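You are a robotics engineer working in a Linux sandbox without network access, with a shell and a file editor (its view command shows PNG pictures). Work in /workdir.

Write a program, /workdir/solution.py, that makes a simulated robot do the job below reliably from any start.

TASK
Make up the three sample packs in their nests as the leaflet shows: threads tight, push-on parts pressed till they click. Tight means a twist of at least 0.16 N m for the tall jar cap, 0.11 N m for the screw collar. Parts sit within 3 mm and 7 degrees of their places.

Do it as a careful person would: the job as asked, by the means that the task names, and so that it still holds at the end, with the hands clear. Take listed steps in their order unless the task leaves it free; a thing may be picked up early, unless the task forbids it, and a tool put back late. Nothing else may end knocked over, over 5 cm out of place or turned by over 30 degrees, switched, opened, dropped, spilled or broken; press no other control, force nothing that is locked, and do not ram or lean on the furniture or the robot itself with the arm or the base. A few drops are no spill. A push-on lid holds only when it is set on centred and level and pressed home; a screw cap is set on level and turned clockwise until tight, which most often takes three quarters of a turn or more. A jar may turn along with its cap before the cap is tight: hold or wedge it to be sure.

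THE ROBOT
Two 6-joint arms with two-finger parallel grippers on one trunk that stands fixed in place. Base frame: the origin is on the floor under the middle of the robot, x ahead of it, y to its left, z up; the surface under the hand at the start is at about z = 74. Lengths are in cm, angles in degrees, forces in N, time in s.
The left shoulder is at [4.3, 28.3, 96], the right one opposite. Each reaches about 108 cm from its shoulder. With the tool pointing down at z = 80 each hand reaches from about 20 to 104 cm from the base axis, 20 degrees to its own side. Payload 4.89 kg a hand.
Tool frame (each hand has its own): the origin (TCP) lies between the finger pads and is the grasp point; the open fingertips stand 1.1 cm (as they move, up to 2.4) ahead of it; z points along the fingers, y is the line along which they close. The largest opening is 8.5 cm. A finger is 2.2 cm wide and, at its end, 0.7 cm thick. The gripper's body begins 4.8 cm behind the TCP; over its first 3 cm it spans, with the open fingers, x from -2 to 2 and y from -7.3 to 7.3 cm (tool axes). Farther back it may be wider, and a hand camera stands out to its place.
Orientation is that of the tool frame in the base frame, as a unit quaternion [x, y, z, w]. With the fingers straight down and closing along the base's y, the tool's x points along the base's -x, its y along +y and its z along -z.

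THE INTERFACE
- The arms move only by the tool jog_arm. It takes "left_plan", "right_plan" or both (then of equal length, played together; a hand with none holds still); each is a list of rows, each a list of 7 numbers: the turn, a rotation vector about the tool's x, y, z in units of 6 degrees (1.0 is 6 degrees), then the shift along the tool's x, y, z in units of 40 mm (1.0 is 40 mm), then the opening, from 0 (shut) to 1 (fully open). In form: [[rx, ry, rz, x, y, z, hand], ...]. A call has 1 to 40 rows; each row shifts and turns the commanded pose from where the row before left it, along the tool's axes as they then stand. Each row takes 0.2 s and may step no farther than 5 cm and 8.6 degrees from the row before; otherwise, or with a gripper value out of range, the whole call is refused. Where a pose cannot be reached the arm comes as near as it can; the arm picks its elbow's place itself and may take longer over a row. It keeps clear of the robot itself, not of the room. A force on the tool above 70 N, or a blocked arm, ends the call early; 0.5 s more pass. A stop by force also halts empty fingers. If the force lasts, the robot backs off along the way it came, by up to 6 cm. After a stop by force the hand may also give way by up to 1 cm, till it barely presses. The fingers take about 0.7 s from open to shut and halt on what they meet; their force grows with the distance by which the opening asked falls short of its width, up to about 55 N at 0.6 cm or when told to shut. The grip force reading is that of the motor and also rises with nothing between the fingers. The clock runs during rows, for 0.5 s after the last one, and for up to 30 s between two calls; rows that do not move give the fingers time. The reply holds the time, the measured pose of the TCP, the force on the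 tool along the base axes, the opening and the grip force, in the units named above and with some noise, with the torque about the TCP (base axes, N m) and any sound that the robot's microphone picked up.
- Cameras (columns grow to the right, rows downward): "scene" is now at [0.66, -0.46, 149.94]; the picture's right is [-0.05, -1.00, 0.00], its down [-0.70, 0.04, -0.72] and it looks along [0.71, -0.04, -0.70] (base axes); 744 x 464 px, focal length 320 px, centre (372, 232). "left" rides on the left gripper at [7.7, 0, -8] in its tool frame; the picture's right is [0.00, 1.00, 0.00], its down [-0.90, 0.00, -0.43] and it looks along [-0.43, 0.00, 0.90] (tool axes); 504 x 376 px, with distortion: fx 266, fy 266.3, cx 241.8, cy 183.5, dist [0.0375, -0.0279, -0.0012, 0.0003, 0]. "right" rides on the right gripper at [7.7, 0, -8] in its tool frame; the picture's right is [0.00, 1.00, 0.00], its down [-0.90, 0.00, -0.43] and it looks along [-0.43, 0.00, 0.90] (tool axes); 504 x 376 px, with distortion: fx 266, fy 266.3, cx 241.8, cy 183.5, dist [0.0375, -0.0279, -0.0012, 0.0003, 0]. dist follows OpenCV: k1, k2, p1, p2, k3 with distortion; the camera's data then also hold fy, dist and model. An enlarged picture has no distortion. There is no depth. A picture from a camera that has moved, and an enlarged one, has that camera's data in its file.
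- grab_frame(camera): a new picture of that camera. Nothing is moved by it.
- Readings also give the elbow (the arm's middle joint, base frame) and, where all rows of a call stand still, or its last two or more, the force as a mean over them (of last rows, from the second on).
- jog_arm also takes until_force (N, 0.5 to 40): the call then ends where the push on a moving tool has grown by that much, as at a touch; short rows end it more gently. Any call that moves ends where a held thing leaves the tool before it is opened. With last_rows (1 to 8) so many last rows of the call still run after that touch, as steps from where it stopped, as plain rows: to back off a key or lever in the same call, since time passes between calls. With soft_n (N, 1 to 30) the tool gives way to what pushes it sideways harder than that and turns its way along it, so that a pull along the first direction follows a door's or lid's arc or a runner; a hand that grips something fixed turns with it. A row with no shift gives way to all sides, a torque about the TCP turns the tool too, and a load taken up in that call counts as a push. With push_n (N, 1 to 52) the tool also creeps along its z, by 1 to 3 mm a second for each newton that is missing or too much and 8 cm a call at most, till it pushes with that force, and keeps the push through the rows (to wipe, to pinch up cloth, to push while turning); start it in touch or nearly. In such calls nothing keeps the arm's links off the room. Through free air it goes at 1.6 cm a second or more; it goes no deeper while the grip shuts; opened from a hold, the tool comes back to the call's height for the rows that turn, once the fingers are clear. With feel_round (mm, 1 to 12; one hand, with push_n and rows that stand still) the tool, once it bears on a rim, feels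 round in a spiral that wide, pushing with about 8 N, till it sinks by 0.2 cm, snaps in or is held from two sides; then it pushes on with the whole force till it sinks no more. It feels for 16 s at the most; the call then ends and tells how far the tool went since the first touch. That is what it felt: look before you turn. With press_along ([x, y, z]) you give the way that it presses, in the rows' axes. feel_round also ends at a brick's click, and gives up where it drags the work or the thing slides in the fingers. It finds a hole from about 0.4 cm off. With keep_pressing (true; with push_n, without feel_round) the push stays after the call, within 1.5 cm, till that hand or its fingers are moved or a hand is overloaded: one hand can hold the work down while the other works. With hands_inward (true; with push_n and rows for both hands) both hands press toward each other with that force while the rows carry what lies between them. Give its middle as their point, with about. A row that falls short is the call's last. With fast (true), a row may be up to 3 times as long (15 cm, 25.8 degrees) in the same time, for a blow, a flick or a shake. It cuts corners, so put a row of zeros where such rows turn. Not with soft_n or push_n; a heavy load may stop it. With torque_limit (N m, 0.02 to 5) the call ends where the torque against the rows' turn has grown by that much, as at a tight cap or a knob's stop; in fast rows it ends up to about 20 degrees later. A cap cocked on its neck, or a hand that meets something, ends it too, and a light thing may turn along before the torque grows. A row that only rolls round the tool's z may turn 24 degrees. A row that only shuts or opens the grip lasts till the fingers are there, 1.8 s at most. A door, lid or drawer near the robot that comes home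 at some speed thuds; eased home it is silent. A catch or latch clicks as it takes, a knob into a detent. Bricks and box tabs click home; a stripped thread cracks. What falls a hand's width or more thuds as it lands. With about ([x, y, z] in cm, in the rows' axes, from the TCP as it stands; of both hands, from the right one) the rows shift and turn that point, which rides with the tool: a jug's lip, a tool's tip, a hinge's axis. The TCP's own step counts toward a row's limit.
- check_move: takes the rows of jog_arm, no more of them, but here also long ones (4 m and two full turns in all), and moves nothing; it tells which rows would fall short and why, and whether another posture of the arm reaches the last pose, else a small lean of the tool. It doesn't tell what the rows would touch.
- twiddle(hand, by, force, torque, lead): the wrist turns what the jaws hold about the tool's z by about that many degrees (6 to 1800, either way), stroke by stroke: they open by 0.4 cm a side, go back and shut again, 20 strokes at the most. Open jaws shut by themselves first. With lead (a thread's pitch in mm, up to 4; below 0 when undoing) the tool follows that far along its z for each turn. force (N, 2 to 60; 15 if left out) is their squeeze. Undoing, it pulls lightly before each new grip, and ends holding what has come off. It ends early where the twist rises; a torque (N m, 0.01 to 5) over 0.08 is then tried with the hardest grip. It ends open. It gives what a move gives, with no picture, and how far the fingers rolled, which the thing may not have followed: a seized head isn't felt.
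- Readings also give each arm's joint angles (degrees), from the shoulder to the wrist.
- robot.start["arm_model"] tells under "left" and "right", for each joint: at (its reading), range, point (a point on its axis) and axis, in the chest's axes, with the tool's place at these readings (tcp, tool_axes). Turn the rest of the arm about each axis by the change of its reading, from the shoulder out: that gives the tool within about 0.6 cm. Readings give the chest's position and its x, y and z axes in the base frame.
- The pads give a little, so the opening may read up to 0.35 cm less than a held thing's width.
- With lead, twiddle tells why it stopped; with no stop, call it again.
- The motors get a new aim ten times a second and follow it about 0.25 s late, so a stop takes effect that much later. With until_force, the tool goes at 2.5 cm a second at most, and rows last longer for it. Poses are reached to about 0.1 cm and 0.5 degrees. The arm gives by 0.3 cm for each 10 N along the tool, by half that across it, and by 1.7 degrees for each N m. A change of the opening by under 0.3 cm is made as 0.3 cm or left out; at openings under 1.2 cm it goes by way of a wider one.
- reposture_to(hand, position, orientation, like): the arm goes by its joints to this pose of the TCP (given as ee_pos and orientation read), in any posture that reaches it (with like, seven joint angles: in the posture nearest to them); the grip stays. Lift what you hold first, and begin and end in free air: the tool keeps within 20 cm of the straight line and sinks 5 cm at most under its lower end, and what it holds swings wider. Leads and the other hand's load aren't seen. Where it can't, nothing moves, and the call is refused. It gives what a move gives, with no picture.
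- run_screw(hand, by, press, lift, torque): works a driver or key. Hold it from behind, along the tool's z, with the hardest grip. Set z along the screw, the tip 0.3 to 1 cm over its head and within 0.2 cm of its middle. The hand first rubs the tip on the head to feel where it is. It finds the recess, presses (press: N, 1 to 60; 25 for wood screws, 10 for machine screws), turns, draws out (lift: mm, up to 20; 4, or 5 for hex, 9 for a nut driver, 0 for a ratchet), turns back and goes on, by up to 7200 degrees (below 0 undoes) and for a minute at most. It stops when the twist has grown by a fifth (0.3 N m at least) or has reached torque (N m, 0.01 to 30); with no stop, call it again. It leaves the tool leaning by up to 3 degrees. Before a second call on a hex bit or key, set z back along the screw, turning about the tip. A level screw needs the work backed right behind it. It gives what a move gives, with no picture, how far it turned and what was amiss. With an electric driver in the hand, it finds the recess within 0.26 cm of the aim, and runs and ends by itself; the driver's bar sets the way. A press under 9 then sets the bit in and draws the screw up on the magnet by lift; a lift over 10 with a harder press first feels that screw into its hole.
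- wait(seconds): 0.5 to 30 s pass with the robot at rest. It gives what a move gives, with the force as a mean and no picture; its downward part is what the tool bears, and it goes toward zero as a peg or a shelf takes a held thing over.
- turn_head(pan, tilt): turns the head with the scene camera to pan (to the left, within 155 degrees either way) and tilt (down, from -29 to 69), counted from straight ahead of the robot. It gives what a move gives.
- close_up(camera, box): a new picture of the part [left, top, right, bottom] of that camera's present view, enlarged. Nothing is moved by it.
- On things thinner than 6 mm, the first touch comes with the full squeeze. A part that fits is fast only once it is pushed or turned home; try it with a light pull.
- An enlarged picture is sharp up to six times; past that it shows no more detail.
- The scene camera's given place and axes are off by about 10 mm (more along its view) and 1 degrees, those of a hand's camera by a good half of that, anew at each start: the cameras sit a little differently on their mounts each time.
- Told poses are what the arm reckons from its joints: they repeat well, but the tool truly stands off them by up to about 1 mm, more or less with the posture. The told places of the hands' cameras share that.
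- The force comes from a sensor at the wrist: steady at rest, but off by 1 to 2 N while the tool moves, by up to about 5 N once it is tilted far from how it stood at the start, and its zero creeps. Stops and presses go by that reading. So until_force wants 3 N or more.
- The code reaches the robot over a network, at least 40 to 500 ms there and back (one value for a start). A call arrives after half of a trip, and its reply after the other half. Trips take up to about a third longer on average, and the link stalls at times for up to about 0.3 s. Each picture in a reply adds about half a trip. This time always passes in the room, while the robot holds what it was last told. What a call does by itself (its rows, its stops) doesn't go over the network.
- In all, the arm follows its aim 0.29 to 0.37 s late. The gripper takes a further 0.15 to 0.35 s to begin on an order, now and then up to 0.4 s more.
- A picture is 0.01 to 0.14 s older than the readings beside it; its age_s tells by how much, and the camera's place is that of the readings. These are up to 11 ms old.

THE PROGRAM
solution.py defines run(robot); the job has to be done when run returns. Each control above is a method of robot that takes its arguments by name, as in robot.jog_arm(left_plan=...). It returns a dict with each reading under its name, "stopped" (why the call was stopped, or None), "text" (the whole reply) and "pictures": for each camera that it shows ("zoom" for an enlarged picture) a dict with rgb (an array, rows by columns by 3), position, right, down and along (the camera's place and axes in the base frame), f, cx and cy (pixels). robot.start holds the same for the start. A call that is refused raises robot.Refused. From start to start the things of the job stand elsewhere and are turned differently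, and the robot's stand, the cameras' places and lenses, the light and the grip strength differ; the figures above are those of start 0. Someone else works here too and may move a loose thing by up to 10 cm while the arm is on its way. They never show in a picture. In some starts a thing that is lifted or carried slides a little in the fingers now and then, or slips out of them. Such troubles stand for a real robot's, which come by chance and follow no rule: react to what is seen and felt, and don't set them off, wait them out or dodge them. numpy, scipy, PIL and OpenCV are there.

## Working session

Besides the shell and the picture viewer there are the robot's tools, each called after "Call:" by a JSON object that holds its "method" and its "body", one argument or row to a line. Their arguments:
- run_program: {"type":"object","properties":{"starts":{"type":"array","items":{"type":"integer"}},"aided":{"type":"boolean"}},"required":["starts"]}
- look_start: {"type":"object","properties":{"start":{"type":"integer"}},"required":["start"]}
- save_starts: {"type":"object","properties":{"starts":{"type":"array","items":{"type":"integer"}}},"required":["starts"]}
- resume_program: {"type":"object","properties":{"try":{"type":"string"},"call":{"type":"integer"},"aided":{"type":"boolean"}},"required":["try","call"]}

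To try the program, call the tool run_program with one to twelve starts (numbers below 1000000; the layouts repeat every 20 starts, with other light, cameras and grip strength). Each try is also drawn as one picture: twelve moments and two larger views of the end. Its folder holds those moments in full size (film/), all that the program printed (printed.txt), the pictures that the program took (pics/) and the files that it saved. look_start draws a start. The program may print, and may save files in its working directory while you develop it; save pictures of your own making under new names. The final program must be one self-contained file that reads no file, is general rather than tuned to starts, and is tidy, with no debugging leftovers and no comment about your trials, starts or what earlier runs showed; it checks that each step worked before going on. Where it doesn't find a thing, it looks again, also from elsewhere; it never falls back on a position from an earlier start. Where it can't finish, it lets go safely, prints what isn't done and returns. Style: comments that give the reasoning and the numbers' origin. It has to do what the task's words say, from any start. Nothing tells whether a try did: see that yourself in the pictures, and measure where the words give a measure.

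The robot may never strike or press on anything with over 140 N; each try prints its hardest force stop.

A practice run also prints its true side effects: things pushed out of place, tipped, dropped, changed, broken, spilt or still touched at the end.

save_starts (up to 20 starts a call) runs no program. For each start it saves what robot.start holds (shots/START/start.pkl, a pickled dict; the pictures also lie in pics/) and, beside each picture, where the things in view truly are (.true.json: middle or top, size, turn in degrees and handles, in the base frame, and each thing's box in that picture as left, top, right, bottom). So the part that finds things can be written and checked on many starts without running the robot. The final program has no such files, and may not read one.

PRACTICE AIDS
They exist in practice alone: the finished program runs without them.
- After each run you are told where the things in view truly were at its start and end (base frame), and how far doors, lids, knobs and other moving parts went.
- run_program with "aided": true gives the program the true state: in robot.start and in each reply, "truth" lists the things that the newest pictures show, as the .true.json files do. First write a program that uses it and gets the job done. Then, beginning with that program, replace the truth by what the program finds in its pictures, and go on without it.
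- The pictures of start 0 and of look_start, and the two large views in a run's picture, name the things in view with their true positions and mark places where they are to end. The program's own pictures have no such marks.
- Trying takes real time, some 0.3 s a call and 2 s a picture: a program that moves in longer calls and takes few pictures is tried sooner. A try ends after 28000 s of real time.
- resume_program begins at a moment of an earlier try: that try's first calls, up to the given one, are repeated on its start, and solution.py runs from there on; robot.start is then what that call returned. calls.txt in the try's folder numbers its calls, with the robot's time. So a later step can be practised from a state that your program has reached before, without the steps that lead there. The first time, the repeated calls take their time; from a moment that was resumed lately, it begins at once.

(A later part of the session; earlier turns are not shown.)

```bash
cd /workdir; cat src/c_view.py; cat dev/survey.py dev/load.py dev/mk.sh
```

```text
# ---------------------------------------------------------------------------
# Pictures
# ---------------------------------------------------------------------------


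def paint(image, corners, value):
    """Fills the convex hull of some pixel positions."""
    corners = np.int32(np.round(np.clip(corners, -9000, 9000) * 4))
    cv2.fillConvexPoly(image, cv2.convexHull(corners), value, shift=2)


def grow(mask, pixels):
    size = 2 * max(int(round(pixels)), 1) + 1
    return cv2.dilate(mask, cv2.getStructuringElement(cv2.MORPH_ELLIPSE, (size, size)))


class View:
    """A picture without distortion, the pose of its camera, and where it tells nothing.

    `mat` is about the mat's colour in this camera. Without it, the mat has to fill a tenth of the picture.
    """

    def __init__(self, picture, frame, mat=None):
        self.frame, self.focal, self.mat = frame, picture["f"], mat
        self.centre = np.array([picture["cx"], picture["cy"]]) - 0.5
        self.rgb = cv2.GaussianBlur(picture["rgb"].astype(np.float32), (0, 0), 1.0)
        # The root evens out the grain between bright and dark.
        self.tones = np.sqrt(self.rgb + 8)
        self.blind = np.zeros(self.rgb.shape[:2], np.uint8)
        self.names = self.name_colours()

    @property
    def eye(self):
        return self.frame[:3, 3]

    def name_colours(self):
        red, green, blue = np.log(self.rgb + 6).transpose(2, 0, 1)
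        colour = np.dstack([red - green, blue - green, (red + green + blue) / 3])
        some = colour[::4, ::4].reshape(-1, 3)
        if self.mat is None:
            # Whatever the camera's cast, nothing large is greener than the mat.
            green = -some[:, 0] - some[:, 1]
            self.mat = np.median(some[green >= np.quantile(green, 0.9)], axis=0)
        # Exposure differs from picture to picture, so the mat is sought anew, if enough of it shows.
        # White lies 0.27 away, so the search takes in half of that; the black fingers are 1.25 darker.
        for radius in (0.14, 0.10, 0.06):
            near = (np.linalg.norm(some[:, :2] - self.mat[:2], axis=1) < radius) & (some[:, 2] > self.mat[2] - 0.8)
            if near.mean() > 0.1:
                self.mat = np.median(some[near], axis=0)
        # Shading changes brightness far more than hue, so brightness counts a quarter.
        weight = np.float32([1, 1, 0.25])
        colour = (colour - np.float32(self.mat)) * weight
        kinds, samples = zip(*[(k, c) for k, name in enumerate(COLOURS) for c in COLOURS[name]])
        samples = np.float32(samples) * weight
        return np.uint8(kinds)[(colour @ samples.T - (samples ** 2).sum(1) / 2).argmax(2)]

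    def showing(self, colours):
        return np.array([name in colours for name in COLOURS])[self.names] & (self.blind == 0)

    def shows(self, part, frame):
        """Whether a part's own colour is where its top would be; a rim under it can lend it edges."""
        top = part.shape.points[part.shape.points[:, 2] > part.shape.height - 0.2] * [0.93, 0.93, 1]
        return self.pick(self.showing(part.colours), self.project(apply(frame, top))).mean() > 0.25

    def project(self, points, frame=None):
        local = apply(inverse(self.frame if frame is None else frame), points)
        return self.focal * local[..., :2] / np.maximum(local[..., 2:], 0.5) + self.centre

    def scale(self, point):
        """Pixels per centimetre at a point."""
        return self.focal / max((point - self.eye) @ self.frame[:3, 2], 0.5)

    def on_level(self, pixel, z):
        ray = self.frame[:3, :3] @ [*(pixel - self.centre) / self.focal, 1]
        return self.eye + ray * (z - self.eye[2]) / min(ray[2], -1e-3)

    def pick(self, image, pixels, outside=0):
        column, row = np.moveaxis(np.int32(np.round(np.clip(pixels, -1, 9000))), -1, 0)
        rows, columns = image.shape
        inside = (row >= 0) & (row < rows) & (column >= 0) & (column < columns)
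        return np.where(inside, image[row * inside, column * inside], outside)

    def sees(self, points):
        return self.pick(self.blind, self.project(points), 1) == 0

    def tone(self, pixels):
        return cv2.remap(self.tones, np.float32(pixels), None, cv2.INTER_CUBIC,
                         borderMode=cv2.BORDER_REPLICATE)

    def outline(self, pieces, margin):
        """The pixels that some convex pieces cover, with a margin in centimetres."""
        mask, scales = np.zeros_like(self.blind), []
        for piece in pieces:
            paint(mask, self.project(piece), 1)
            scales.append(self.scale(piece.mean(0)))
        return grow(mask, min(margin * min(scales), 25))

    def match(self, thing, frame, reach):
        """Slides the thing's silhouette by up to `reach` cm to where its colours fill it and no more.

        Returns the pose there and a score: 1 for a perfect match, 0 for none.
        """
        middle = apply(frame, thing.shape.middle)
        scale, pixel = self.scale(middle), self.project(middle)
        outline = [self.project(piece) for piece in thing.shape.slices(frame)]
        rim, reach = max(0.35 * scale, 2), int(reach * scale) + 2
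        low = np.int32(np.vstack(outline).min(0) - rim - 2)
        size = np.int32(np.vstack(outline).max(0) + rim + 3) - low
        if size.max() > 1500:
            return frame, 0.0
        inside = np.zeros(size[::-1], np.uint8)
        for piece in outline:
            paint(inside, piece - low, 1)
        ring = grow(inside, rim) - inside
        move = np.float32([[1, 0, reach - low[0]], [0, 1, reach - low[1]]])
        names = cv2.warpAffine(np.where(self.blind, np.uint8(len(COLOURS)), self.names), move,
                               size + 2 * reach, flags=cv2.INTER_NEAREST, borderValue=len(COLOURS))
        score = 0
        # What is hidden counts a little both ways, so a half-hidden thing is a poor match.
        for mask, own, extra, hidden in ((inside, 1, 0.7, 0.3), (ring, -1, -0.3, -0.2)):
            worth = [own if c in thing.colours else extra * (c in thing.extras) for c in COLOURS]
            score = score + cv2.matchTemplate(np.float32(worth + [hidden])[names],
                                              np.float32(mask / mask.sum()), cv2.TM_CCORR)
        _, best, _, where = cv2.minMaxLoc(score)
        return shift(*self.on_level(pixel + where - reach, middle[2]) - middle) @ frame, best

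    def candidates(self, thing, rests):
        """The best pose of a thing, out of those it may rest in, on each patch of its colour."""
        shape, found = thing.shape, []
        patches = cv2.morphologyEx(np.uint8(self.showing(thing.colours)), cv2.MORPH_OPEN, np.ones((3, 3)))
        _, _, stats, middles = cv2.connectedComponentsWithStats(patches)
        for (_, _, width, height, area), pixel in zip(stats[1:], middles[1:]):
            spot = self.on_level(pixel, TABLE + shape.height / 2)
            scale = self.scale(spot)
            if not (25 < spot[0] < 130 and abs(spot[1]) < 80 and 0.2 < area / (shape.size * scale) ** 2 < 40):
                continue
            reach = min(max(width, height) / scale / 2, 15) + shape.size / 2
            tries = []
            for rest in rests:
                x, y, _ = spot - apply(rest, shape.middle)
                tries.append(self.match(thing, shift(x, y) @ rest, reach))
            frame, score = max(tries, key=lambda entry: entry[1])
            if score > 0.25:
                found.append(self.match(thing, frame, 0.5))
        return found

    def across(self, camera, points, tangents):
        """Pixels of edge points and the unit normals to their edges."""
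        pixels = self.project(points, camera)
        along = self.project(points + 0.01 * tangents, camera) - pixels
        return pixels, along[:, ::-1] * [1, -1] / (np.linalg.norm(along, axis=1, keepdims=True) + 1e-9)

    def nearest_edges(self, pixels, normals, reach):
        """The way along each normal to the likeliest edge within `reach` pixels, and how clear it is."""
        steps = np.arange(-reach - 1.5, reach + 1.51, 0.5)
        line = self.tone(pixels[:, None] + steps[:, None] * normals[:, None])
        change = np.linalg.norm(line[:, 4:] - line[:, :-4], axis=2)
        before, here, after, steps = change[:, :-2], change[:, 1:-1], change[:, 2:], steps[3:-3]
        # A strong edge should not win outright over a clear one that is nearer.
        worth = np.minimum(here, 1.2 + 0.2 * here) * (here >= before) * (here > after)
        best = np.arange(len(pixels)), (worth * np.exp(-0.5 * (steps / reach) ** 2)).argmax(1)
        bend = np.minimum(before[best] - 2 * here[best] + after[best], -1e-6)
        way = steps[best[1]] + np.clip(0.25 * (before[best] - after[best]) / bend, -0.5, 0.5)
        return way, np.clip(worth[best], 0, 1) * (worth[best] > 0.25)

    def support(self, points, tangents):
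        """For each edge point, from 0 to 1, how clear an edge the picture has within a pixel of it."""
        pixels, normals = self.across(self.frame, points, tangents)
        line = self.tone(pixels[:, None] + np.arange(-2, 2.1, 0.5)[:, None] * normals[:, None])
        change = np.linalg.norm(line[:, 4:] - line[:, :-4], axis=2).max(1)
        return change ** 2 / (change ** 2 + 0.25)

    def edges_of(self, shape, frame, behind, faint=False):
        """A shape's edge points and their tangents, less those that the hand or the things `behind` hide."""
        points, tangents = shape.edges(frame, self.eye, faint)
        seen = self.sees(points)
        for thing in behind:
            seen &= ~thing.shape.hides(thing.frame, points, self.eye)
        return points[seen], tangents[seen]

    def side_points(self, part, azimuths, offsets, heights):
        """Points on a part's flank by height and place, and how squarely the camera faces each."""
        local = [[apply(spin(z=a), (-part.width / 2, y, z)) for a, y in zip(azimuths, offsets)] for z in heights]
        points = apply(part.frame, local)
        normals = np.array([part.frame[:3, :3] @ apply(spin(z=a), (-1, 0, 0)) for a in azimuths])
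        rays = (self.eye - points) / np.linalg.norm(self.eye - points, axis=2, keepdims=True)
        return points, (rays * normals).sum(2) * self.sees(points)

    def label(self, part):
        """By how much a container's label is turned from its frame's front; None if it does not show."""
        if not part.period:
            return self.label_on_round(part)
        return next((face for face in (0, 90, 180, 270) if self.label_on_face(part, face)), None)

    def label_on_face(self, part, azimuth):
        low, high, half = part.label
        offsets = np.linspace(-half, half, 40)
        points, facing = self.side_points(part, [azimuth] * 40, offsets, np.linspace(low, high, 40))
        if facing.min() < 0.25:
            return False
        if "paper" in part.extras:
            return self.pick(self.showing(PALE), self.project(points)).mean() > 0.5
        # The jar has only dark print. Its lines dip 9 % below the face's shading, a blank face 0.5 %.
        rows = self.tone(self.project(points)).mean((1, 2))
        smooth = np.polyval(np.polyfit(np.arange(40), rows, 2), np.arange(40))
        return np.ptp(rows / smooth) > 0.04

    def label_on_round(self, part):
        low, high, half = part.label
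        azimuths, half = np.arange(360), round(np.degrees(2 * half / part.width))
        points, facing = self.side_points(part, azimuths, 0 * azimuths, np.linspace(low + 0.2, high - 0.2, 24))
        weight = np.clip(5 * facing.min(0) - 0.6, 0, 1)
        red, _, blue = 2 * np.log(np.median(self.tone(self.project(points)), axis=0)).T
        # Against the mat, the paper's red exceeds its blue by about 0.2; the barrel's falls short by 0.2.
        warmth = np.clip(red - blue - self.mat[0] + self.mat[1], -0.2, 0.2)
        inside = (abs(wrap(azimuths[:, None] - azimuths)) < half) @ (weight * (warmth - 0.04))
        rise = (np.roll(warmth, -3) - np.roll(warmth, 3)) * weight
        edges = np.roll(rise, half) - np.roll(rise, -half)
        middle = (inside + 15 * edges).argmax()
        # Glare makes streaks of a few degrees; some 15 degrees of paper are the label.
        if inside[middle] < 1.5:
            return None
        # Half a millimetre of error in the clear barrel's place makes 3 degrees, so the paper's own edges decide.
        band = Band(part)
        upright = shift(*apply(part.frame, band.middle) - band.middle) @ spin(z=yaw(part.frame) + middle)
        frame, share = measure([self], band, upright, [0.06, 0.06, 0.06, 0, 0, 3])
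        return wrap(yaw(frame) - yaw(part.frame) if share > 0.55 else middle)


def fit_edges(sights, values, spread, reaches):
    """Robust least squares that lays model edges on picture edges.

    Each sight is a view, edge points, their tangents and the camera's pose as a function of the
    values. `spread` ties the values to zero. Returns the values and the share of points matched.
    """
    # Edge points next to each other err alike, so each counts as if good to 1.5 pixels only.
    tie = np.diag((1.5 / np.asarray(spread)) ** 2)
    for reach in reaches:
        slopes, ways, weights = [], [], []
        for view, points, tangents, camera in sights:
            if len(points) < 15:
                return values, 0.0
            pixels, normals = view.across(camera(values), points, tangents)
            way, weight = view.nearest_edges(pixels, normals, reach)
            slopes.append([((view.project(points, camera(values + step)) - pixels) * normals).sum(1) / 1e-4
                           for step in 1e-4 * np.eye(len(values))])
            ways.append(way)
            weights.append(weight)
        slopes, ways, weights = np.hstack(slopes), np.hstack(ways), np.hstack(weights)
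        change = np.zeros(len(values))
        for slack in (0.6, 0.6, 0.3, 0.3, 0.3):
            trust = weights / (1 + ((ways - change @ slopes) / (0.4 + slack * reach)) ** 2) ** 2
            change = np.linalg.solve((slopes * trust) @ slopes.T + tie, slopes @ (trust * ways) - tie @ values)
        values = values + change
    return values, np.mean((weights > 0) & (abs(ways - change @ slopes) < 0.4 + 0.4 * reach))


def measure(views, shape, frame, spread, axes=np.eye(4), behind=(), tries=500):
    """Fits a shape's edges to some views, starting from `frame`.

    `spread` tells how far off that may be, as shifts along and turns about `axes`;
    `behind` lists things that may hide some of it.
    Returns the pose and the share of the edge points that the pictures bear out.
    """
    spread, middle = np.maximum(spread, 1e-3), apply(frame, shape.middle)
    pivot, scale = pose(axes[:3, :3], middle), views[0].scale(middle)

    def moved(six):
        return pivot @ nudge(six) @ inverse(pivot)

    def sight(view, six):
        points, tangents = view.edges_of(shape, moved(six) @ frame, behind)
        back = inverse(moved(six))
        return view, apply(back, points), tangents @ back[:3, :3].T, lambda values: inverse(moved(values)) @ view.frame

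    six = np.zeros(6)
    sights = [sight(view, six) for view in views]
    if min(len(points) for _, points, _, _ in sights) < 15:
        return frame, 0.0
    # Trial poses first, so that the fit does not settle on a neighbouring edge.
    scatter = np.random.default_rng(0).standard_normal((tries, 6)) * np.linspace(0, 1.5, tries)[:, None] ** 0.5
    for share, reach in ((1.0, 0.10), (0.35, 0.05)):
        trials = six + share * scatter * spread
        turns = Rotation.from_rotvec(trials[:, 3:], degrees=True).as_matrix().transpose(0, 2, 1)
        worth = -0.004 * ((trials / spread) ** 2).sum(1)
        for view, points, tangents, _ in sights:
            pixels = view.project(apply(pivot, apply(inverse(pivot), points) @ turns + trials[:, None, :3]))
            step = view.across(view.frame, points, tangents)[1] * max(reach * scale, 1.5)
            change = np.linalg.norm(view.tone(pixels + step) - view.tone(pixels - step), axis=2)
            worth += (change / (change + 1)).mean(1) / len(views)
        six = trials[worth.argmax()]
    for reach in (0.09, 0.05):
        six, share = fit_edges([sight(view, six) for view in views], six, spread, [max(reach * scale, 2.0)] * 2)
    return moved(six) @ frame, share
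exec(open('/workdir/dev/load.py').read())
import json
def pic(path):
    p=json.load(open(path+'.json')); f=(glob.glob(path+'.png')+glob.glob(path+'.jpg'))[0]; p['rgb']=cv2.imread(f)[...,::-1].copy(); return p
def survey_pics(run):
    return [pic(f'{run}/pics/005_scene')]+[pic(f'{run}/pics/{n:03d}_zoom') for n in range(6,12)]
import glob,pickle,time,sys
SRC=''.join(open(f).read() for f in sorted(glob.glob('/workdir/src/[a-z]_*.py')))
open('/tmp/sol.py','w').write(SRC)
exec(compile(SRC,'/tmp/sol.py','exec'))
np.set_printoptions(precision=3,suppress=True,linewidth=170)
PAL=np.uint8([(0,70,0),(255,255,255),(220,200,140),(255,120,160),(255,200,0),(130,60,0),(0,220,200),(140,190,255),(40,90,255),(0,0,160),(0,0,0)])
def draw(v,P=None,im=None,col=(255,0,0)):
    if im is None:
        im=np.uint8(v.rgb).copy(); im[v.blind>0]=im[v.blind>0]//2+np.uint8([0,0,90])
    if P is not None:
        for u in v.project(P):
            if abs(u).max()<5000: cv2.circle(im,tuple(np.int32(np.round(u*16))),10,col,-1,cv2.LINE_AA,4)
    return im
def sheet(ims,cols,path='/tmp/a.png',sc=1,flip=True):
    H=max(i.shape[0] for i in ims); W=max(i.shape[1] for i in ims); rows=(len(ims)+cols-1)//cols
    M=np.zeros((rows*H,cols*W,3),np.uint8)
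    for k,i in enumerate(ims): M[k//cols*H:k//cols*H+i.shape[0],k%cols*W:k%cols*W+i.shape[1]]=i[::-1,::-1] if flip else i
    cv2.imwrite(path,cv2.resize(M,None,fx=sc,fy=sc,interpolation=cv2.INTER_AREA)[...,::-1])
def recs(pat):
    return [r for f in sorted(glob.glob(f'/workdir/runs/{pat}/views.pkl')) for r in pickle.load(open(f,'rb'))]
def view_of(r):
    p=dict(r['pic']); p['rgb']=cv2.imread("/workdir/"+r['file'])[...,::-1].copy()
    v=View(p,r['tool']@r['mount']); v.raw=p['rgb']
    v.blind|=v.outline([apply(r['tool'],q) for q in hand_pieces(r['gap'])],0.2)
    return v
def bench_of(r):
    b=Bench()
    for t in [b.fixture,b.leaflet,b.stand,*b.parts]:
        t.frame=r['frames'][t.name]
        if t.name in r['fitted']: t.fitted=True
    return b
def part_of(b,name): return next(p for p in b.parts if p.name==name)
def true_frame(r,part):
    t=r['truth'][part.name]
    R=spin(z=t['yaw']+90)
    return shift(*t['centre'])@R@shift(0.85*(part.shape is SPOUT),0,-part.shape.height/2)
def crop(v,im,P,m=15,size=420):
    u=v.project(P); lo=np.maximum(u.min(0)-m,0).astype(int); hi=(u.max(0)+m).astype(int)
    c=im[lo[1]:hi[1],lo[0]:hi[0]]; s=size/max(c.shape[:2]); return cv2.resize(c,None,fx=s,fy=s,interpolation=cv2.INTER_CUBIC)
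_mats={}
def view_of(r):
    p=dict(r['pic']); p['rgb']=cv2.imread("/workdir/"+r['file'])[...,::-1].copy()
    key=r['run'],r['side']
    if key not in _mats:
        q=[x for x in pickle.load(open('/workdir/'+r['run']+'/views.pkl','rb')) if x['side']==r['side']][0]
        pq=dict(q['pic']); pq['rgb']=cv2.imread("/workdir/"+q['file'])[...,::-1].copy()
        _mats[key]=View(pq,np.eye(4)).mat
    v=View(p,r['tool']@r['mount'],_mats[key]); v.raw=p['rgb']
    v.blind|=v.outline([apply(r['tool'],q) for q in hand_pieces(r['gap'])],0.2)
    return v
def _no(): raise Trouble('no grip')
#!/bin/bash
# dev build: src + wrapper; "final": src only
cd /workdir
if [ "$1" = final ]; then cat src/[a-z]_*.py > solution.py; else cat src/[a-z]_*.py dev/wrap.py $1 > solution.py; fi
python3 -c "import ast;ast.parse(open('solution.py').read())" && wc -l solution.py
```

```bash
cd /workdir; cat src/b_parts.py
```

```text
class Fixture(Shape):
    """Three blocks on a plate, along y; x points away from the robot."""

    PITCH, TOP, FLOOR = 8.6, 3.0, 1.4

    def __init__(self):
        block = [(0, 0), (3.7, 0), (3.7, self.TOP, 0.1), (0, self.TOP)]
        plate = [(0, 0), (4.3, 0), (4.3, 0.8), (0, 0.8)]
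        super().__init__(*[Solid(block, 1.05, shift(y=k * self.PITCH)) for k in (1, 0, -1)],
                         *[Solid(plate, 0.1, shift(y=y)) for y in (10.2, 3.4, -3.4, -10.2)])
        # White on white, only the feet of the chamfers round blocks and pockets show well.
        points, tangents = [], []
        for k, pocket in zip((1, 0, -1), ((2.64, 0.0), (1.93, 0.0), (1.735, None))):
            for (half, corner), z in (((3.7, 1.05), self.TOP - 0.1), (pocket, self.TOP - 0.15)):
                ring = Solid([(0, 0), (half, 0), (half, z), (0, z)], corner)
                off_corner = np.linalg.norm(ring.rings[2, :, :2], axis=1) < 1.38 * half
                points.append(ring.rings[2, off_corner] + [0, k * self.PITCH, 0])
                tangents.append(np.cross([0, 0, 1], ring.normals[1, off_corner]))
        self.lines = np.vstack(points), np.vstack(tangents)

    def edges(self, frame, eye, faint):
        return apply(frame, self.lines[0]), self.lines[1] @ frame[:3, :3].T


class Band:
    """The outline of a paper label that bends round a part, 0.4 mm proud of it."""

    def __init__(self, part):
        (low, high, half), radius = part.label, part.width / 2 + 0.04
        end = np.degrees(half / radius)
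        arcs = list(product(np.linspace(4 - end, end - 4, 20), (low, high)))
        ends = list(product((-end, end), np.linspace(low + 0.15, high - 0.15, 10)))
        self.out = np.array([apply(spin(z=azimuth), (-1, 0, 0)) for azimuth, _ in arcs + ends])
        self.points = radius * self.out + [(0, 0, z) for _, z in arcs + ends]
        self.tangents = np.vstack([np.cross([0, 0, 1], self.out[:len(arcs)]), [(0, 0, 1)] * len(ends)])
        self.middle = np.array([0, 0, (low + high) / 2])

    def edges(self, frame, eye, faint):
        rays = apply(inverse(frame), eye) - self.points
        seen = (rays * self.out).sum(1) > 0.2 * np.linalg.norm(rays, axis=1)
        return apply(frame, self.points[seen]), self.tangents[seen] @ frame[:3, :3].T


class Board(Shape):
    """The leaflet: 42 cm wide, its top 26.5 cm up and 18.6 cm back. The origin is on its lower edge."""

    def __init__(self):
        self.rungs = np.array([[(18.6 * t, y, 26.5 * t) for y in (-21, 21)] for t in np.linspace(0, 1, 20)])
        self.height, self.middle, self.size = 26.5, self.rungs.mean((0, 1)), 26.5

    def slices(self, frame):
        for i in range(len(self.rungs) - 1):
            strip = self.rungs[i:i + 2].reshape(-1, 3)
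            yield apply(frame, np.vstack([strip, strip * [1, 1, 0]]))


# Colours as log(red / green), log(blue / green) and log(brightness), each less the mat's, which
# takes out light and colour cast. Lit faces, shaded faces and glare have an entry each.
COLOURS = {
    "mat": [(0, 0, 0), (0.01, 0, -0.5)],
    "white": [(0.25, 0.105, 0.5), (0.21, 0.13, -0.2)],
    "paper": [(0.28, 0.05, 0.45), (0.26, 0.04, -0.1)],
    "pink": [(0.52, 0.11, 0.1), (0.75, 0.11, -0.8)],
    "gold": [(0.38, -0.42, 0.2), (0.14, -0.5, -0.4), (0.32, -0.17, 0.9)],
    "brown": [(0.65, -0.25, -0.7), (0.8, -0.45, -0.2), (0.5, -0.12, -0.9)],
    "teal": [(-0.45, 0.02, 0)],
    "sky": [(-0.01, 0.22, -0.1)],
    "blue": [(-0.02, 0.42, 0)],
    "navy": [(-0.25, 0.7, -0.2), (0, 0.62, 0.2)],
    "black": [(0.1, 0.12, -1.25)],
}
PALE = ("white", "paper")
TABLE = 74.0
COCKED = 33  # degrees of tilt up to which a part is still taken from above; a spout rests on its nose at 36


@dataclass(eq=False)
class Thing:
    """Something on the bench, and what is known of it."""

    name: str
    shape: Shape
    colours: tuple            # what it mostly shows
    extras: tuple = ()        # what it shows in places: label, glare, shade
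    period: int = 0           # degrees of turn after which its outline repeats; 0 if it is round
    frame: np.ndarray = None  # its pose, as last seen
    upset: bool = False       # it fell or was knocked, and may no longer be upright

    def lying(self, turn):
        """Turned this way, and lowered until it touches z = 0, with its middle over the origin."""
        drop = -apply(turn, self.shape.points - self.shape.middle)[:, 2].min()
        return shift(z=drop) @ turn @ shift(*-self.shape.middle)

    def rests(self):
        """The poses in which it may stand or lie on the mat, over the bench's origin."""
        # It comes to rest at the tilts where its mass is lowest. A spout can also tip
        # onto its nose, and on its side it rolls by 14 degrees until the nose touches.
        turns = [(np.eye(4), self.period)]
        for side in (14, 166, 90) if self.period == 360 else (0,):
            tilted = [spin(x=angle) @ spin(z=side) for angle in range(0, 183, 2) if self.upset]
            drops = [apply(self.lying(turn), self.shape.mass)[2] for turn in tilted]
            turns += [(turn, 360 if tilt(turn) < 179 else self.period)
                      for turn, before, drop, after in zip(tilted[1:], drops, drops[1:], drops[2:])
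                      if before >= drop < after]
        # The dip tube is so slender that it misses its own silhouette when turned by 7 degrees.
        step = 5 if self.shape is DIP_PUMP else 15
        return [shift(z=TABLE) @ spin(z=angle) @ self.lying(turn)
                for turn, period in turns for angle in range(0, period or 1, step)]


@dataclass
class Grip:
    """The tool's pose in a part's frame, the width that it holds, and how it leaves the part at the next place."""

    tool: np.ndarray
    width: float
    cost: float
    lie: np.ndarray


@dataclass(eq=False)
class Part(Thing):
    """A part of a pack. Its label or spout is on its -x side, so that it fits with the fixture's yaw."""

    nest: int = 0             # 1, 0 or -1: the fixture's left, middle or right pocket
    seat: float = 0.0         # height of its foot over the pocket's floor, once fitted
    entry: float = 0.0        # how far above that its foot passes the rim that takes it
    width: float = 0.0        # across the place where it is held
    bite: float = 0.0         # height of the fingertips over its foot
    short: float = 0.0        # how far above its seat it is when the hand meets resistance
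    clicks: bool = False
    twist: float = 0.0        # N m that make its thread tight
    label: tuple = ()         # lower edge, upper edge and half width of its label
    front_known: bool = False
    floor: float = TABLE      # height of what it rests on
    home: bool = False        # the hand felt it click or go tight
    fitted: bool = False

    def grip(self, turn, back=0.0):
        """The tool's pose in the part's frame for the grip from above, its fingertips `back` cm higher."""
        return spin(z=turn) @ shift(z=self.bite + back) @ DOWN @ shift(z=-tip(self.width))

    def seating_grips(self):
        """The grips that can take the part straight to its seat."""
        if tilt(self.frame) > COCKED:
            # The dip pump cannot stand on its tube, and it needs no push: any grip on its head will seat it.
            return self.leaning_grips(lambda hand: np.eye(4), rim=self.entry) if self.shape is DIP_PUMP else []
        # A spout is held across its nose; a container may be held higher up.
        turns = {0: range(0, 360, 15), 90: range(0, 360, 90), 360: (0, 15, 165, 180, 195, 345)}[self.period]
        return [Grip(self.grip(turn, back), self.width, 2 * back, np.eye(4))
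                for turn in turns for back in ((0, 0.8) if self.label else (0,))]

    def righting_grips(self):
        """The grips that stand the part on the mat, or bring it a step nearer to standing."""
        def on_its_side(hand):
            turns = [spin(*angle * hand[:3, 1]) for angle in (80, -80)]
            return self.lying(max(turns, key=lambda turn: tilt(turn @ hand)))

        if self.shape is SPOUT and abs(self.frame[2, 1]) > 0.7:
            # On its side it is taken by its ends and let go on its nose, from where it tips towards its foot.
            return self.leaning_grips(lambda hand: self.lying(spin(y=-80)))
        if tilt(self.frame) > 100:
            return self.leaning_grips(on_its_side)
        return [] if self.shape is DIP_PUMP else self.leaning_grips(lambda hand: np.eye(4))

    def shifting_grips(self):
        """The grips that lay it elsewhere as it lies now, with its top towards the robot."""
        heading = np.degrees(np.arctan2(self.frame[1, 2], self.frame[0, 2]))
        return self.leaning_grips(lambda hand: self.lying(spin(z=180 - heading) @ pose(self.frame[:3, :3])))

    def leaning_grips(self, lie_for, rim=0.0):
        """Grips from all sides. `lie_for` tells how each leaves the part; its lowest `rim` cm have to stay free."""
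        grips, turns = [], range(0, 360, 90 if self.period == 90 else 15)
        across = [spin(z=turn) @ spin(y=lean) for turn in turns for lean in range(5, 360, 10)]
        by_the_ends = [spin(z=turn) @ spin(x=side) for turn in range(0, 360, 10) for side in (90, -90)]
        for hand in across + by_the_ends:
            frames = [shift(z=TABLE - self.floor) @ self.frame, shift(z=TABLE - rim) @ lie_for(hand)]
            # The pads have to stand upright, and a hand that leans by more than 55 degrees meets the bench.
            if all(abs((frame @ hand)[2, 1]) < 0.2 and tilt(frame @ hand) > 123 for frame in frames):
                found = self.firmest_grip(shift(*self.shape.middle) @ hand, frames)
                grips += [Grip(*found, lie_for(hand))] if found else []
        return grips

    def firmest_grip(self, hand, frames):
        """Slides a hand along its x and z to the best grip that is clear of the mat with the part at these poses.

        Returns the tool's pose, the width between the pads and a cost; None if there is no such grip.
        """
        x, y, z = apply(inverse(hand), self.shape.skin).T
        tips = np.mgrid[x.min() - 0.6:x.max() + 0.7:0.2, :1, z.min() + 0.3:z.min() + 4:0.2].reshape(3, -1).T
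        corners = mirrored([(1.1, self.width / 2 + 1, 0)])
        for frame in frames:
            tips = tips[apply(frame @ hand, tips[:, None] + corners)[..., 2].min(1) > TABLE + 0.2]
        # The pads are 2.2 cm wide and 4 cm long. They stop on the widest place within 0.15 cm of them.
        beside, up = abs(x - tips[:, :1]), tips[:, 2:] - z
        half = (abs(y) * (beside < 1.25) * (up > -0.15)).max(1, keepdims=True)
        bearing = (beside < 1.05) * np.clip(up, 0, 0.8)
        firm = np.minimum(*[(bearing * (side * y > half - 0.03)).sum(1) for side in (1, -1)])
        # Seven points of the skin make a line of 1 cm, on which a part does not swing.
        costs = 3 * np.maximum(1 - firm / 5.6, 0) + np.linalg.norm(apply(hand, tips) - self.shape.mass, axis=1) / 5
        costs[(firm < 0.5) | (half[:, 0] < 0.6) | (half[:, 0] > OPEN / 2 - 0.3)] = np.inf
        if not np.isfinite(costs).any():
            return None
        best = costs.argmin()
        width = 2 * half[best, 0]
        return hand @ shift(*tips[best]) @ shift(z=-tip(width)), width, costs[best]


def leaflet_parts():
    """The parts in the order of the leaflet's steps 2 to 6."""
    return [
        Part("square jar", JAR, ("pink",), ("brown", "black"), 90,
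             nest=1, seat=0.0, entry=1.6, width=5.2, bite=2.2, label=(1.9, 3.1, 1.3)),
        Part("square bottle", BOTTLE, ("brown",), PALE + ("black", "pink", "gold"), 90,
             nest=0, seat=0.0, entry=1.6, width=3.8, bite=4.5, label=(3.1, 5.3, 1.1)),
        Part("airless barrel", BARREL, ("sky",), PALE + ("blue",),
             nest=-1, seat=0.0, entry=1.6, width=3.4, bite=5.5, label=(4.38, 6.22, 1.52)),

        # The pod and the piston are let go as the fingertips meet the rim, and slide down alone.
        Part("refill pod", POD, ("teal",), PALE,
             nest=1, seat=0.6, entry=4.1, width=4.38, bite=3.4, short=0.7),
        Part("dip tube pump", DIP_PUMP, PALE,
             nest=0, seat=1.5, entry=6.5, width=1.3, bite=6.95),
        Part("follower piston", PISTON, ("navy",), ("blue",),
             nest=-1, seat=0.4, entry=7.4, width=2.64, bite=0.7, short=6.7),

        Part("sealing disc", DISC, PALE,
             nest=1, seat=4.35, entry=0.65, width=1.38, bite=1.08),
        Part("screw collar", COLLAR, ("gold",), PALE + ("brown", "black"),
             nest=0, seat=6.66, entry=3.85, width=3.1, bite=0.55, short=0.6, twist=0.11),
        Part("airless pump", AIR_PUMP, PALE, ("sky", "black"),
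             nest=-1, seat=6.8, entry=1.0, width=3.4, bite=1.2, short=0.14, clicks=True),

        Part("tall jar cap", CAP, ("gold",), PALE + ("brown",),
             nest=1, seat=3.7, entry=2.65, width=5.5, bite=0.8, short=0.5, twist=0.16),
        Part("spout head", SPOUT, ("black",), (), 360,
             nest=0, seat=9.6, entry=0.9, width=1.9, bite=0.45, short=0.7, clicks=True),
        Part("airless actuator", ACTUATOR, PALE,
             nest=-1, seat=9.7, entry=0.8, width=2.2, bite=0.35, short=0.65, clicks=True),

        Part("blue overcap", OVERCAP, ("blue",), ("sky", "navy"),
             nest=-1, seat=8.8, entry=2.5, width=3.46, bite=0.8, short=0.13, clicks=True),
    ]
```

```bash
cd /workdir; ls runs | tail -70 | tr '\n' ' '; echo; ls runs/046_start710638; ls runs/046_start710638/pics | head -30 | tr '\n' ' '; ls shots | wc -l; ls shots | tr '\n' ' '; cat runs/046_start710638/printed.txt; sed -n 1,80p src/a_geom.py
```

```text
033_start116 033_start117 033_start118 033_start119 033_start1234 033_start424242 033_start5677 033_start90213 034_start73 034_start76 035_start10815 035_start11916 035_start13018 035_start14119 035_start2000 035_start3103 035_start4204 035_start5306 035_start6408 035_start7509 035_start8611 035_start9712 042_start10815 042_start11916 042_start378 042_start7509 043_start20003 043_start20004 043_start20006 043_start306 043_start322 043_start330 043_start36 043_start387 044_start50001 044_start50002 044_start50003 044_start50005 044_start50007 044_start50008 044_start50009 044_start50011 044_start50012 044_start50013 044_start50014 044_start50017 045_start60000 045_start60004 045_start60006 045_start60010 045_start60015 045_start60016 045_start60018 045_start60019 045_start60021 045_start60028 045_start60033 045_start60037 046_start710020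 046_start710124 046_start710226 046_start710330 046_start710435 046_start710536 046_start710638 046_start710739 046_start710843 046_start710951 046_start711054 046_start711157 
calls.txt
film
film.png
pics
printed.txt
solution.py
000_left.json 000_left.png 000_right.json 000_right.png 000_scene.json 000_scene.png 005_scene.json 005_scene.png 006_zoom.json 006_zoom.png 007_zoom.json 007_zoom.png 008_zoom.json 008_zoom.png 009_zoom.json 009_zoom.png 010_zoom.json 010_zoom.png 011_zoom.json 011_zoom.png 014_zoom.json 014_zoom.png 016_zoom.json 016_zoom.png 019_zoom.json 019_zoom.png 022_zoom.json 022_zoom.png 024_zoom.json 024_zoom.png 160
0 1 10 11 11916 12 13 14 15 16 17 18 19 2 20 20000 20001 20002 20003 20004 20005 20006 20007 20008 20009 20010 20011 20012 20013 20014 20015 20016 20017 21 22 23 24 25 26 27 28 29 3 30 300 301 302 303 304 305 306 307 308 309 31 310 311 312 313 314 315 316 317 318 319 32 320 321 322 323 324 325 326 327 328 329 33 330 331 332 333 334 335 336 337 338 339 34 340 341 342 343 344 345 346 347 348 349 35 350 351 352 353 354 355 356 357 358 359 36 360 361 362 363 364 365 366 367 368 369 37 370 371 372 373 374 375 376 377 378 379 38 380 381 382 383 384 385 386 387 388 389 39 390 391 392 393 394 395 396 397 398 399 4 5 6 7 7509 8 9 trying again: the follower piston is not where it was
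trying again: the sealing disc is not where it was
trying again: the sealing disc is not where it was
trying again: the sealing disc is not where it was
trying again: the sealing disc is not where it was
trying again: the airless pump is nowhere to be seen
trying again: the airless pump is nowhere to be seen
all three packs are made up
"""Makes up the three sample packs in their nests, in the order of the leaflet.

The head camera finds the fixture and the parts by colour and silhouette. The hand cameras are
calibrated on the fixture, and then measure a part by laying a model of its edges on the picture:
before it is taken, in the fingers over its seat, and after it is let go. Push-on parts are pressed
until they click, threads are turned until the wrist feels them tight. Every part goes round the
same loop (look, do what is left, look again), which also deals with one that was moved or fell.
"""
from dataclasses import dataclass
from itertools import product

import cv2
import numpy as np
from scipy.optimize import least_squares
from scipy.spatial.transform import Rotation

cv2.setNumThreads(1)

# ---------------------------------------------------------------------------
# Poses: 4 x 4 matrices, centimetres and degrees
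# ---------------------------------------------------------------------------


def pose(turn=np.eye(3), at=(0, 0, 0)):
    matrix = np.eye(4)
    matrix[:3, :3], matrix[:3, 3] = turn, at
    return matrix


def shift(x=0.0, y=0.0, z=0.0):
    return pose(at=(x, y, z))


def spin(x=0.0, y=0.0, z=0.0):
    return pose(Rotation.from_rotvec([x, y, z], degrees=True).as_matrix())


def nudge(six):
    """A small pose from three shifts and a rotation vector."""
    return shift(*six[:3]) @ spin(*six[3:])


def inverse(frame):
    return pose(frame[:3, :3].T, -frame[:3, :3].T @ frame[:3, 3])


def apply(frame, points):
    return np.asarray(points, float) @ frame[:3, :3].T + frame[:3, 3]


def rotvec(frame):
    return Rotation.from_matrix(frame[..., :3, :3]).as_rotvec(degrees=True)


def tilt(frame):
    return np.degrees(np.arccos(np.clip(frame[2, 2], -1, 1)))


def yaw(frame):
    """The turn about the vertical that is left once the tilt is taken out."""
    return np.degrees(np.arctan2(frame[1, 0] - frame[0, 1], frame[0, 0] + frame[1, 1]))


def wrap(angle, period=360):
    return (angle + period / 2) % period - period / 2


def apart(one, other):
    return np.linalg.norm(one[:2, 3] - other[:2, 3])


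# ---------------------------------------------------------------------------
# Shapes
# ---------------------------------------------------------------------------


class Solid:
    """A turned body, or with `corner` (a radius) a square one, about the z axis.

    The profile lists (radius, height) counter-clockwise; a third number chamfers that edge.
```

```bash
cd /workdir; sed -n 80,240p src/a_geom.py; cat dev/wrap.py
```

```text
    The profile lists (radius, height) counter-clockwise; a third number chamfers that edge.
    """

    CELL = 0.02

    def __init__(self, profile, corner=None, place=np.eye(4)):
        points, creases = [], []
        for i, (r, z, *chamfer) in enumerate(profile):
            here = np.array([r, z], float)
            back, on = (np.array(profile[(i + k) % len(profile)][:2]) - here for k in (-1, 1))
            back, on = back / np.linalg.norm(back), on / np.linalg.norm(on)
            if chamfer:
                points += [here + chamfer[0] * back, here + chamfer[0] * on]
                creases += [False, False]
            else:
                points.append(here)
                creases.append(r > 0 and back[0] * on[1] - back[1] * on[0] < -0.7)
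        self.profile = np.array(points + points[:1])
        self.creases, self.place = np.array(creases), place
        radius, self.low = self.profile[:, 0].max(), self.profile[:, 1].min()
        self.flat = 0.0 if corner is None else radius - corner
        if corner is None:
            angles, feet = np.linspace(0, 360, 49), np.zeros((49, 2))
        else:
            side = [(0, u) for u in np.linspace(-1, 1, 8)[:-1]] + [(a, 1) for a in range(0, 90, 18)]
            ring = [(90 * k + a, apply(spin(z=90 * k), (1, u, 0))[:2]) for k in range(4) for a, u in side]
            angles, feet = (np.array(column) for column in zip(*ring, ring[0]))
        self.out = np.stack([np.cos(np.radians(angles)), np.sin(np.radians(angles))], 1)
        r, z = self.profile.T[:, :, None, None]
        across = feet * np.minimum(r, self.flat) + self.out * np.maximum(r - self.flat, 0)
        self.mesh = np.concatenate([across, z + 0 * across[..., :1]], 2)
        run = np.diff(self.profile, axis=0)
        dr, dz = (run / np.linalg.norm(run, axis=1, keepdims=True)).T[:, :, None, None]
        self.normals = np.concatenate([dz * self.out, -dr + 0 * self.out[:, :1]], 2)
        self.rings = apply(place, self.mesh)
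        cells = np.int32(np.round((self.profile - [0, self.low]) / self.CELL)) + [0, 2]
        section = cv2.fillPoly(np.zeros(cells.max(0)[::-1] + 3, np.uint8), [np.int32(cells)], 1)
        self.section = cv2.erode(section, np.ones((3, 3))) > 0

    def contains(self, points):
        points = apply(inverse(self.place), points)
        r = np.linalg.norm(np.maximum(abs(points[..., :2]) - self.flat, 0), axis=-1) + self.flat
        rows, columns = self.section.shape
        row = np.clip(((points[..., 2] - self.low) / self.CELL + 2.5).astype(int), 0, rows - 1)
        return self.section[row, np.minimum((r / self.CELL + 0.5).astype(int), columns - 1)]

    def edges(self, eye, faint):
        """Points and tangents of the lines that a camera at `eye` sees as edges.

        The `faint` ones, at chamfers, tell a part's ends apart but are too soft to measure by.
        """
        facing = ((apply(inverse(self.place), eye) - self.mesh[:-1]) * self.normals).sum(2)
        front, before = facing > 0, np.roll(facing > 0, 1, 0)
        convex = np.cross(np.roll(self.normals[:, 0], 1, 0), self.normals[:, 0])[:, 1:2] < 0
        real = self.profile[:-1, :1] > 0
        rims = ((front != before) | front & (faint | self.creases[:, None])) & convex & real
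        i, j = np.nonzero(rims[:, :-1])
        points, tangents = [self.mesh[i, j]], [np.c_[-self.out[j, 1], self.out[j, 0], 0 * j]]
        flanks = (front[:, :-1] != front[:, 1:]) & (self.normals[:, :1, 0] > 0.3) & real
        for i, j in zip(*np.nonzero(flanks)):
            share = facing[i, j] / (facing[i, j] - facing[i, j + 1])
            low, high = self.mesh[i:i + 2, j] * (1 - share) + self.mesh[i:i + 2, j + 1] * share
            length = np.linalg.norm(high - low)
            count = int(length / 0.2)
            points.append(low + (np.arange(count)[:, None] + 0.5) / max(count, 1) * (high - low))
            tangents.append(np.tile((high - low) / length, (count, 1)))
        return apply(self.place, np.vstack(points)), np.vstack(tangents) @ self.place[:3, :3].T


class Shape:
    """A rigid thing made of solids; its origin is the middle of its foot."""

    def __init__(self, *solids):
        self.solids = solids
        self.points = np.vstack([solid.rings[:, ::2].reshape(-1, 3) for solid in solids])
        bands = [band for solid in solids for band in zip(solid.rings[:-1, ::2], solid.rings[1:, ::2])]
        self.skin = np.vstack([ring for a, b in bands
                               for ring in np.linspace(a, b, int(np.linalg.norm(b[0] - a[0]) / 0.15) + 1, False)])
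        self.height = self.points[:, 2].max()
        self.middle = np.array([0, 0, self.height / 2])
        self.size = np.linalg.norm(self.points - self.middle, axis=1).max()
        grid = self.middle + self.size * (np.indices((41, 41, 41)).reshape(3, -1).T / 20 - 1)
        self.mass = grid[np.any([solid.contains(grid) for solid in solids], 0)].mean(0)

    def slices(self, frame):
        """Convex pieces whose union is the shape with its holes filled."""
        for solid in self.solids:
            rings = apply(frame, solid.rings)
            for i in np.nonzero(solid.normals[:, 0, 0] > 0.01)[0]:
                yield rings[i:i + 2].reshape(-1, 3)

    def edges(self, frame, eye, faint):
        local = apply(inverse(frame), eye)
        points, tangents = map(np.vstack, zip(*(solid.edges(local, faint) for solid in self.solids)))
        points, tangents = apply(frame, points), tangents @ frame[:3, :3].T
        seen = ~self.hides(frame, points, eye)
        return points[seen], tangents[seen]

    def hides(self, frame, points, eye):
        """Which points lie behind the shape: their rays are followed in steps of 1 mm."""
        points, eye = apply(inverse(frame), points), apply(inverse(frame), eye)
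        rays = (eye - points) / np.linalg.norm(eye - points, axis=1, keepdims=True)
        nearest = ((self.middle - points) * rays).sum(1)
        steps = np.maximum(nearest[:, None] + np.arange(-self.size, self.size, 0.1), 0.15)
        samples = points[:, None] + rays[:, None] * steps[..., None]
        return np.any([solid.contains(samples).any(1) for solid in self.solids], 0)


class Group:
    """Things that are measured as one, given by their poses on the bench."""

    def __init__(self, things, middle):
        self.things, self.middle = things, middle

    def edges(self, frame, eye, faint):
        found = []
        for thing in self.things:
            points, tangents = thing.shape.edges(frame @ thing.frame, eye, faint)
            hidden = [other.shape.hides(frame @ other.frame, points, eye)
                      for other in self.things if other is not thing]
            seen = ~np.any([np.zeros(len(points), bool)] + hidden, 0)
            found.append((points[seen], tangents[seen]))
        return tuple(map(np.vstack, zip(*found)))


# The sizes below were measured on the parts with the hand cameras and the jaws.
JAR = Shape(
    Solid([(0, 0), (2.6, 0, 0.15), (2.6, 3.67, 0.13), (0, 3.67)], corner=0.87),
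    Solid([(1.92, 3.0), (2.3, 3.0), (2.3, 4.7), (1.92, 4.7, 0.05)]))
POD = Shape(Solid([(0, 0), (1.9, 0, 0.2), (1.9, 4.2), (2.19, 4.2), (2.19, 4.4, 0.04),
                   (1.6, 4.4, 0.06), (1.6, 3.3), (0, 3.3)]))
DISC = Shape(Solid([(0, 0), (1.57, 0, 0.12), (1.57, 0.63), (2.15, 0.63), (2.15, 0.87),
                    (0.7, 0.87), (0.7, 2.0, 0.09), (0, 2.0)]))
CAP = Shape(Solid([(0, 2.8), (2.38, 2.8), (2.38, 0, 0.08), (2.74, 0, 0.05), (2.74, 3.12, 0.13), (0, 3.12)]))
BOTTLE = Shape(
    Solid([(0, 0), (1.9, 0, 0.17), (1.9, 6.4, 0.15), (0, 6.4)], corner=0.72),
    Solid([(0.8, 6.0), (1.17, 6.0), (1.17, 8.0, 0.09), (0.8, 8.0, 0.08)]))
PUMP_HEAD = [(0.65, 6.7), (0.65, 8.1, 0.08), (0.3, 8.1), (0.3, 9.0, 0.08), (0, 9.0)]
DIP_PUMP = Shape(Solid([(0, 0), (0.25, 0, 0.08), (0.25, 3.6), (0.77, 4.5), (0.77, 6.5), (1.11, 6.5),
                        (1.11, 6.7, 0.04), *PUMP_HEAD]))
COLLAR = Shape(Solid([(0.7, 1.6), (1.27, 1.6), (1.27, 0, 0.06), (1.55, 0, 0.05), (1.55, 1.9, 0.1), (0.7, 1.9)]))
SPOUT = Shape(
    Solid([(0, 1.0), (0.35, 1.0), (0.35, 0, 0.08), (0.93, 0, 0.04), (0.93, 2.0, 0.13), (0, 2.0)]),
    Solid([(0, 0.6), (0.32, 0.6), (0.32, 2.61, 0.07), (0, 2.61)], 0.12, shift(z=1.55) @ spin(y=-90)))
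BARREL = Shape(Solid([(0, 0), (1.7, 0, 0.1), (1.7, 7.8, 0.05), (1.4, 7.8, 0.05), (1.4, 0.4), (0, 0.4)]))
PISTON = Shape(Solid([(0, 0), (1.31, 0, 0.25), (1.31, 1.6, 0.12), (0, 1.6)]))
AIR_PUMP = Shape(Solid([(0, 0), (1.31, 0, 0.13), (1.31, 1.0), (1.69, 1.0), (1.69, 2.0), (1.37, 2.0),
                        (1.37, 2.9, 0.09), (0.34, 2.9), (0.34, 3.7, 0.09), (0, 3.7)]))
ACTUATOR = Shape(Solid([(0, 1.0), (0.35, 1.0), (0.35, 0, 0.08), (1.1, 0, 0.05), (1.1, 1.63, 0.15), (0, 1.63)]))
OVERCAP = Shape(Solid([(0, 2.9), (1.44, 2.9), (1.44, 0, 0.05), (1.73, 0), (1.73, 3.1, 0.12), (0, 3.1)]))
STAND = Shape(Solid([(0, 0), (2.7, 0), (2.7, 0.4, 0.05), (1.25, 0.4), (1.25, 6.0), (1.1, 6.0), (1.1, 7.2),
                     (0, 7.2)]))
# The pump hangs in its stand with its foot 0.7 cm up; its head adds to the stand's outline.
HUNG = shift(z=0.7)
FULL_STAND = Shape(*STAND.solids, Solid([(0, 6.7), *PUMP_HEAD], place=HUNG))


# ======================= development wrapper (not part of the final program) =======================
import pickle as _pickle, time as _time, traceback as _tb, functools as _ft
np.set_printoptions(precision=2, suppress=True, linewidth=200)
_plain_run = run
_LOG = []
_STATE = dict(truth={}, n=0, depth=0, job=None, t=0.0)
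_NOTES = []
_print = print
_TRACE = open('trace.txt', 'w')


def print(*a, **k):
    text = ' '.join(map(str, a))
    if not text.startswith(('[', '  ')):
        _NOTES.append(f"{_STATE['n']}: " + text[-200:])
    _TRACE.write(text + '\n')
    _TRACE.flush()


def _say(*a):
    print(f"[{_STATE['n']:4d} {_STATE['t']:6.1f}]" + "  " * _STATE['depth'], *a, flush=True)


class _Proxy:
    def __init__(self, robot):
        self._r, self.Refused, self.start = robot, robot.Refused, robot.start
        self._note('start', {}, robot.start)

    def _note(self, name, kw, r):
        slim = dict(r)
        slim['pictures'] = {k: {a: b for a, b in p.items() if a != 'rgb'} for k, p in r.get('pictures', {}).items()}
        _LOG.append((name, kw, slim))
        _STATE['t'] = r.get('time', _STATE['t'])
        for t in r.get('truth') or []:
            _STATE['truth'][t['name']] = t

    def __getattr__(self, name):
        def call(**kw):
            try:
                r = getattr(self._r, name)(**kw)
            except self.Refused as e:
                _STATE['n'] += 1
                _LOG.append((name, kw, str(e)))
                _say('REFUSED', name, e)
                raise
            _STATE['n'] += 1
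            self._note(name, kw, r)
            if name == 'jog_arm':
                side = 'left' if 'left_plan' in kw else 'right'
                opt = {k: v for k, v in kw.items() if not k.endswith('_plan')}
                heard = [l for l in r['text'].split('\n') if 'heard' in l]
                if (opt and opt != {'push_n': 5}) or r['stopped'] or heard:
                    _say('jog', len(kw[side + '_plan']), opt, 'z', r[side + '_ee_pos'][2], 'F', r[side + '_force'], 'Tz', r[side + '_wrist_torque'][2],
                         'gap', r[side + '_finger_gap'], (r['stopped'] or '')[:70], heard or '')
            return r
        return call


def _err(part, frame=None):
    t = _STATE['truth'].get(part.name)
    frame = part.frame if frame is None else frame
    if frame is None:
        return f"{part.name}: none"
    mid = apply(frame, (-0.85 * (part.shape is SPOUT), 0, part.shape.height / 2))
    s = f"{part.name} at {mid} yaw {yaw(frame):.0f} tilt {tilt(frame):.0f}"
    if t:
        s += f" ERR {mid - t['centre']} yaw {wrap(yaw(frame) - t['yaw'] - 90):.0f} truetilt {t['tilt']}"
    return s


def _trace(cls, name, before=None, after=None):
    inner = getattr(cls, name)

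    @_ft.wraps(inner)
    def outer(*a, **k):
        if before:
            _say(name, before(*a, **k))
        _STATE['depth'] += 1
        try:
            r = inner(*a, **k)
        finally:
            _STATE['depth'] -= 1
        if after:
            _say(name, '->', after(r, *a, **k))
        return r
    setattr(cls, name, outer)


def _six(f):
    return np.r_[f[:3, 3], rotvec(f)]


def _hooks():
    exec(open('/dev/null').read())


_trace(Job, 'fit', lambda j, p: '=========== ' + p.name, lambda r, j, p: f"{p.name} fitted={p.fitted}")
_trace(Job, 'survey', None, lambda r, j: '\n      '.join([''] + [_err(p) for p in j.bench.parts]))
_trace(Job, 'calibrate', None, lambda r, j, a: f"{a.side} mount {_six(inverse(inverse(a.home_frame) @ camera_frame(a.lens)) @ a.mount)} fixture {_six(j.bench.fixture.frame)}")
_trace(Job, 'look_round', None, lambda r, j, s, p: f"{r} {_err(p)}")
_trace(Job, 'find_front', None, lambda r, j, a, p: _err(p))
_trace(Job, 'plan', None, lambda r, j, p: r and f"{r.arm.side} final={r.final} pick yaw {yaw(p.frame @ r.grip @ DOWN):.0f} slant {180 - tilt(p.frame @ r.grip):.0f} put yaw {yaw(r.goal @ r.grip @ DOWN):.0f} slant {180 - tilt(r.goal @ r.grip):.0f} tilt {tilt(r.goal):.0f} open {r.opening:.1f} goal {r.goal[:3, 3]}")
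_trace(Job, 'take', None, lambda r, j, a, p, pl: f"{_err(p)} gap {a.read('finger_gap')} hold {_six(a.hold @ DOWN)}")
_trace(Job, 'check_hold', None, lambda r, j, a, v: f"{r} {_err(a.load, a.frame @ a.hold)} hold {a.hold[:3, 3]}")
_trace(Job, 'line_up', None, lambda r, j, a, g: f"{r[:3, 3] - j.bench.seat(a.load)[:3, 3]}")
_trace(Job, 'insert', None, lambda r, j, a, g: f"{r} left {((a.frame @ a.hold)[:3, 3] - g[:3, 3])}")
_trace(Job, 'press', None, lambda r, j, a, *k: f"{r}")
_trace(Job, 'screw', None, lambda r, j, a, *k: f"{r}")
_trace(Job, 'look_at_seat', None, lambda r, j, p: f"{r} {_err(p)} off seat {np.array(j.bench.off_seat(p))}")
_trace(Job, 'press_top', lambda j, a, p: p.name, lambda r, j, a, p: p.home)
_trace(Job, 'drag', lambda j, a, p: _err(p), lambda r, j, a, p: _err(p))
_trace(Job, 'set_down', lambda j, a, g: f"{g[:3, 3]} tilt {tilt(g):.0f}")
_measure0 = measure


def measure(views, shape, f, *a, **k):
    r = _measure0(views, shape, f, *a, **k)
    if len(views) == 1:
        _say(f"measure -> share {r[1]:.2f} moved {r[0][:3, 3] - f[:3, 3]} {rotvec(r[0] @ inverse(f))}")
    return r


_RECS = []
_look0, _jobinit = Arm.look, Job.__init__


def _job_init(self, robot):
    _STATE['job'] = self
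    _jobinit(self, robot)


def _look(arm, *a, **k):
    import sys, copy
    view = _look0(arm, *a, **k)
    f, callers, part, b = sys._getframe(1), [], None, _STATE['job'].bench
    while f and f.f_code.co_name != 'work':
        callers.append(f.f_code.co_name)
        if part is None and f.f_locals.get('part') is not None:
            part = f.f_locals['part'].name
        f = f.f_back
    _RECS.append(dict(n=_STATE['n'], side=arm.side, tool=arm.frame, mount=arm.mount.copy(), gap=float(arm.read('finger_gap')), callers=callers, part=part,
                      pic=_LOG[-1][2]['pictures']['zoom'], truth=copy.deepcopy(_STATE['truth']), fresh=[t['name'] for t in _LOG[-1][2].get('truth') or []],
                      hold=arm.hold if arm.load else None, fitted=[p.name for p in b.parts if p.fitted],
                      frames={t.name: (None if t.frame is None else t.frame.copy()) for t in [b.fixture, b.leaflet, b.stand, *b.parts]}))
    return view


Arm.look, Job.__init__ = _look, _job_init
_trace(Job, 'study', None, lambda r, j, a, p: f"{r} {_err(p)}")


def run(robot):
    try:
        _plain_run(_Proxy(robot))
    except Exception:
        _tb.print_exc()
        print(_tb.format_exc())
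    finally:
        _pickle.dump(_LOG, open('log.pkl', 'wb'))
        _pickle.dump(_RECS, open('recs.pkl', 'wb'))
        _print('\n'.join(_NOTES)[-900:])
```

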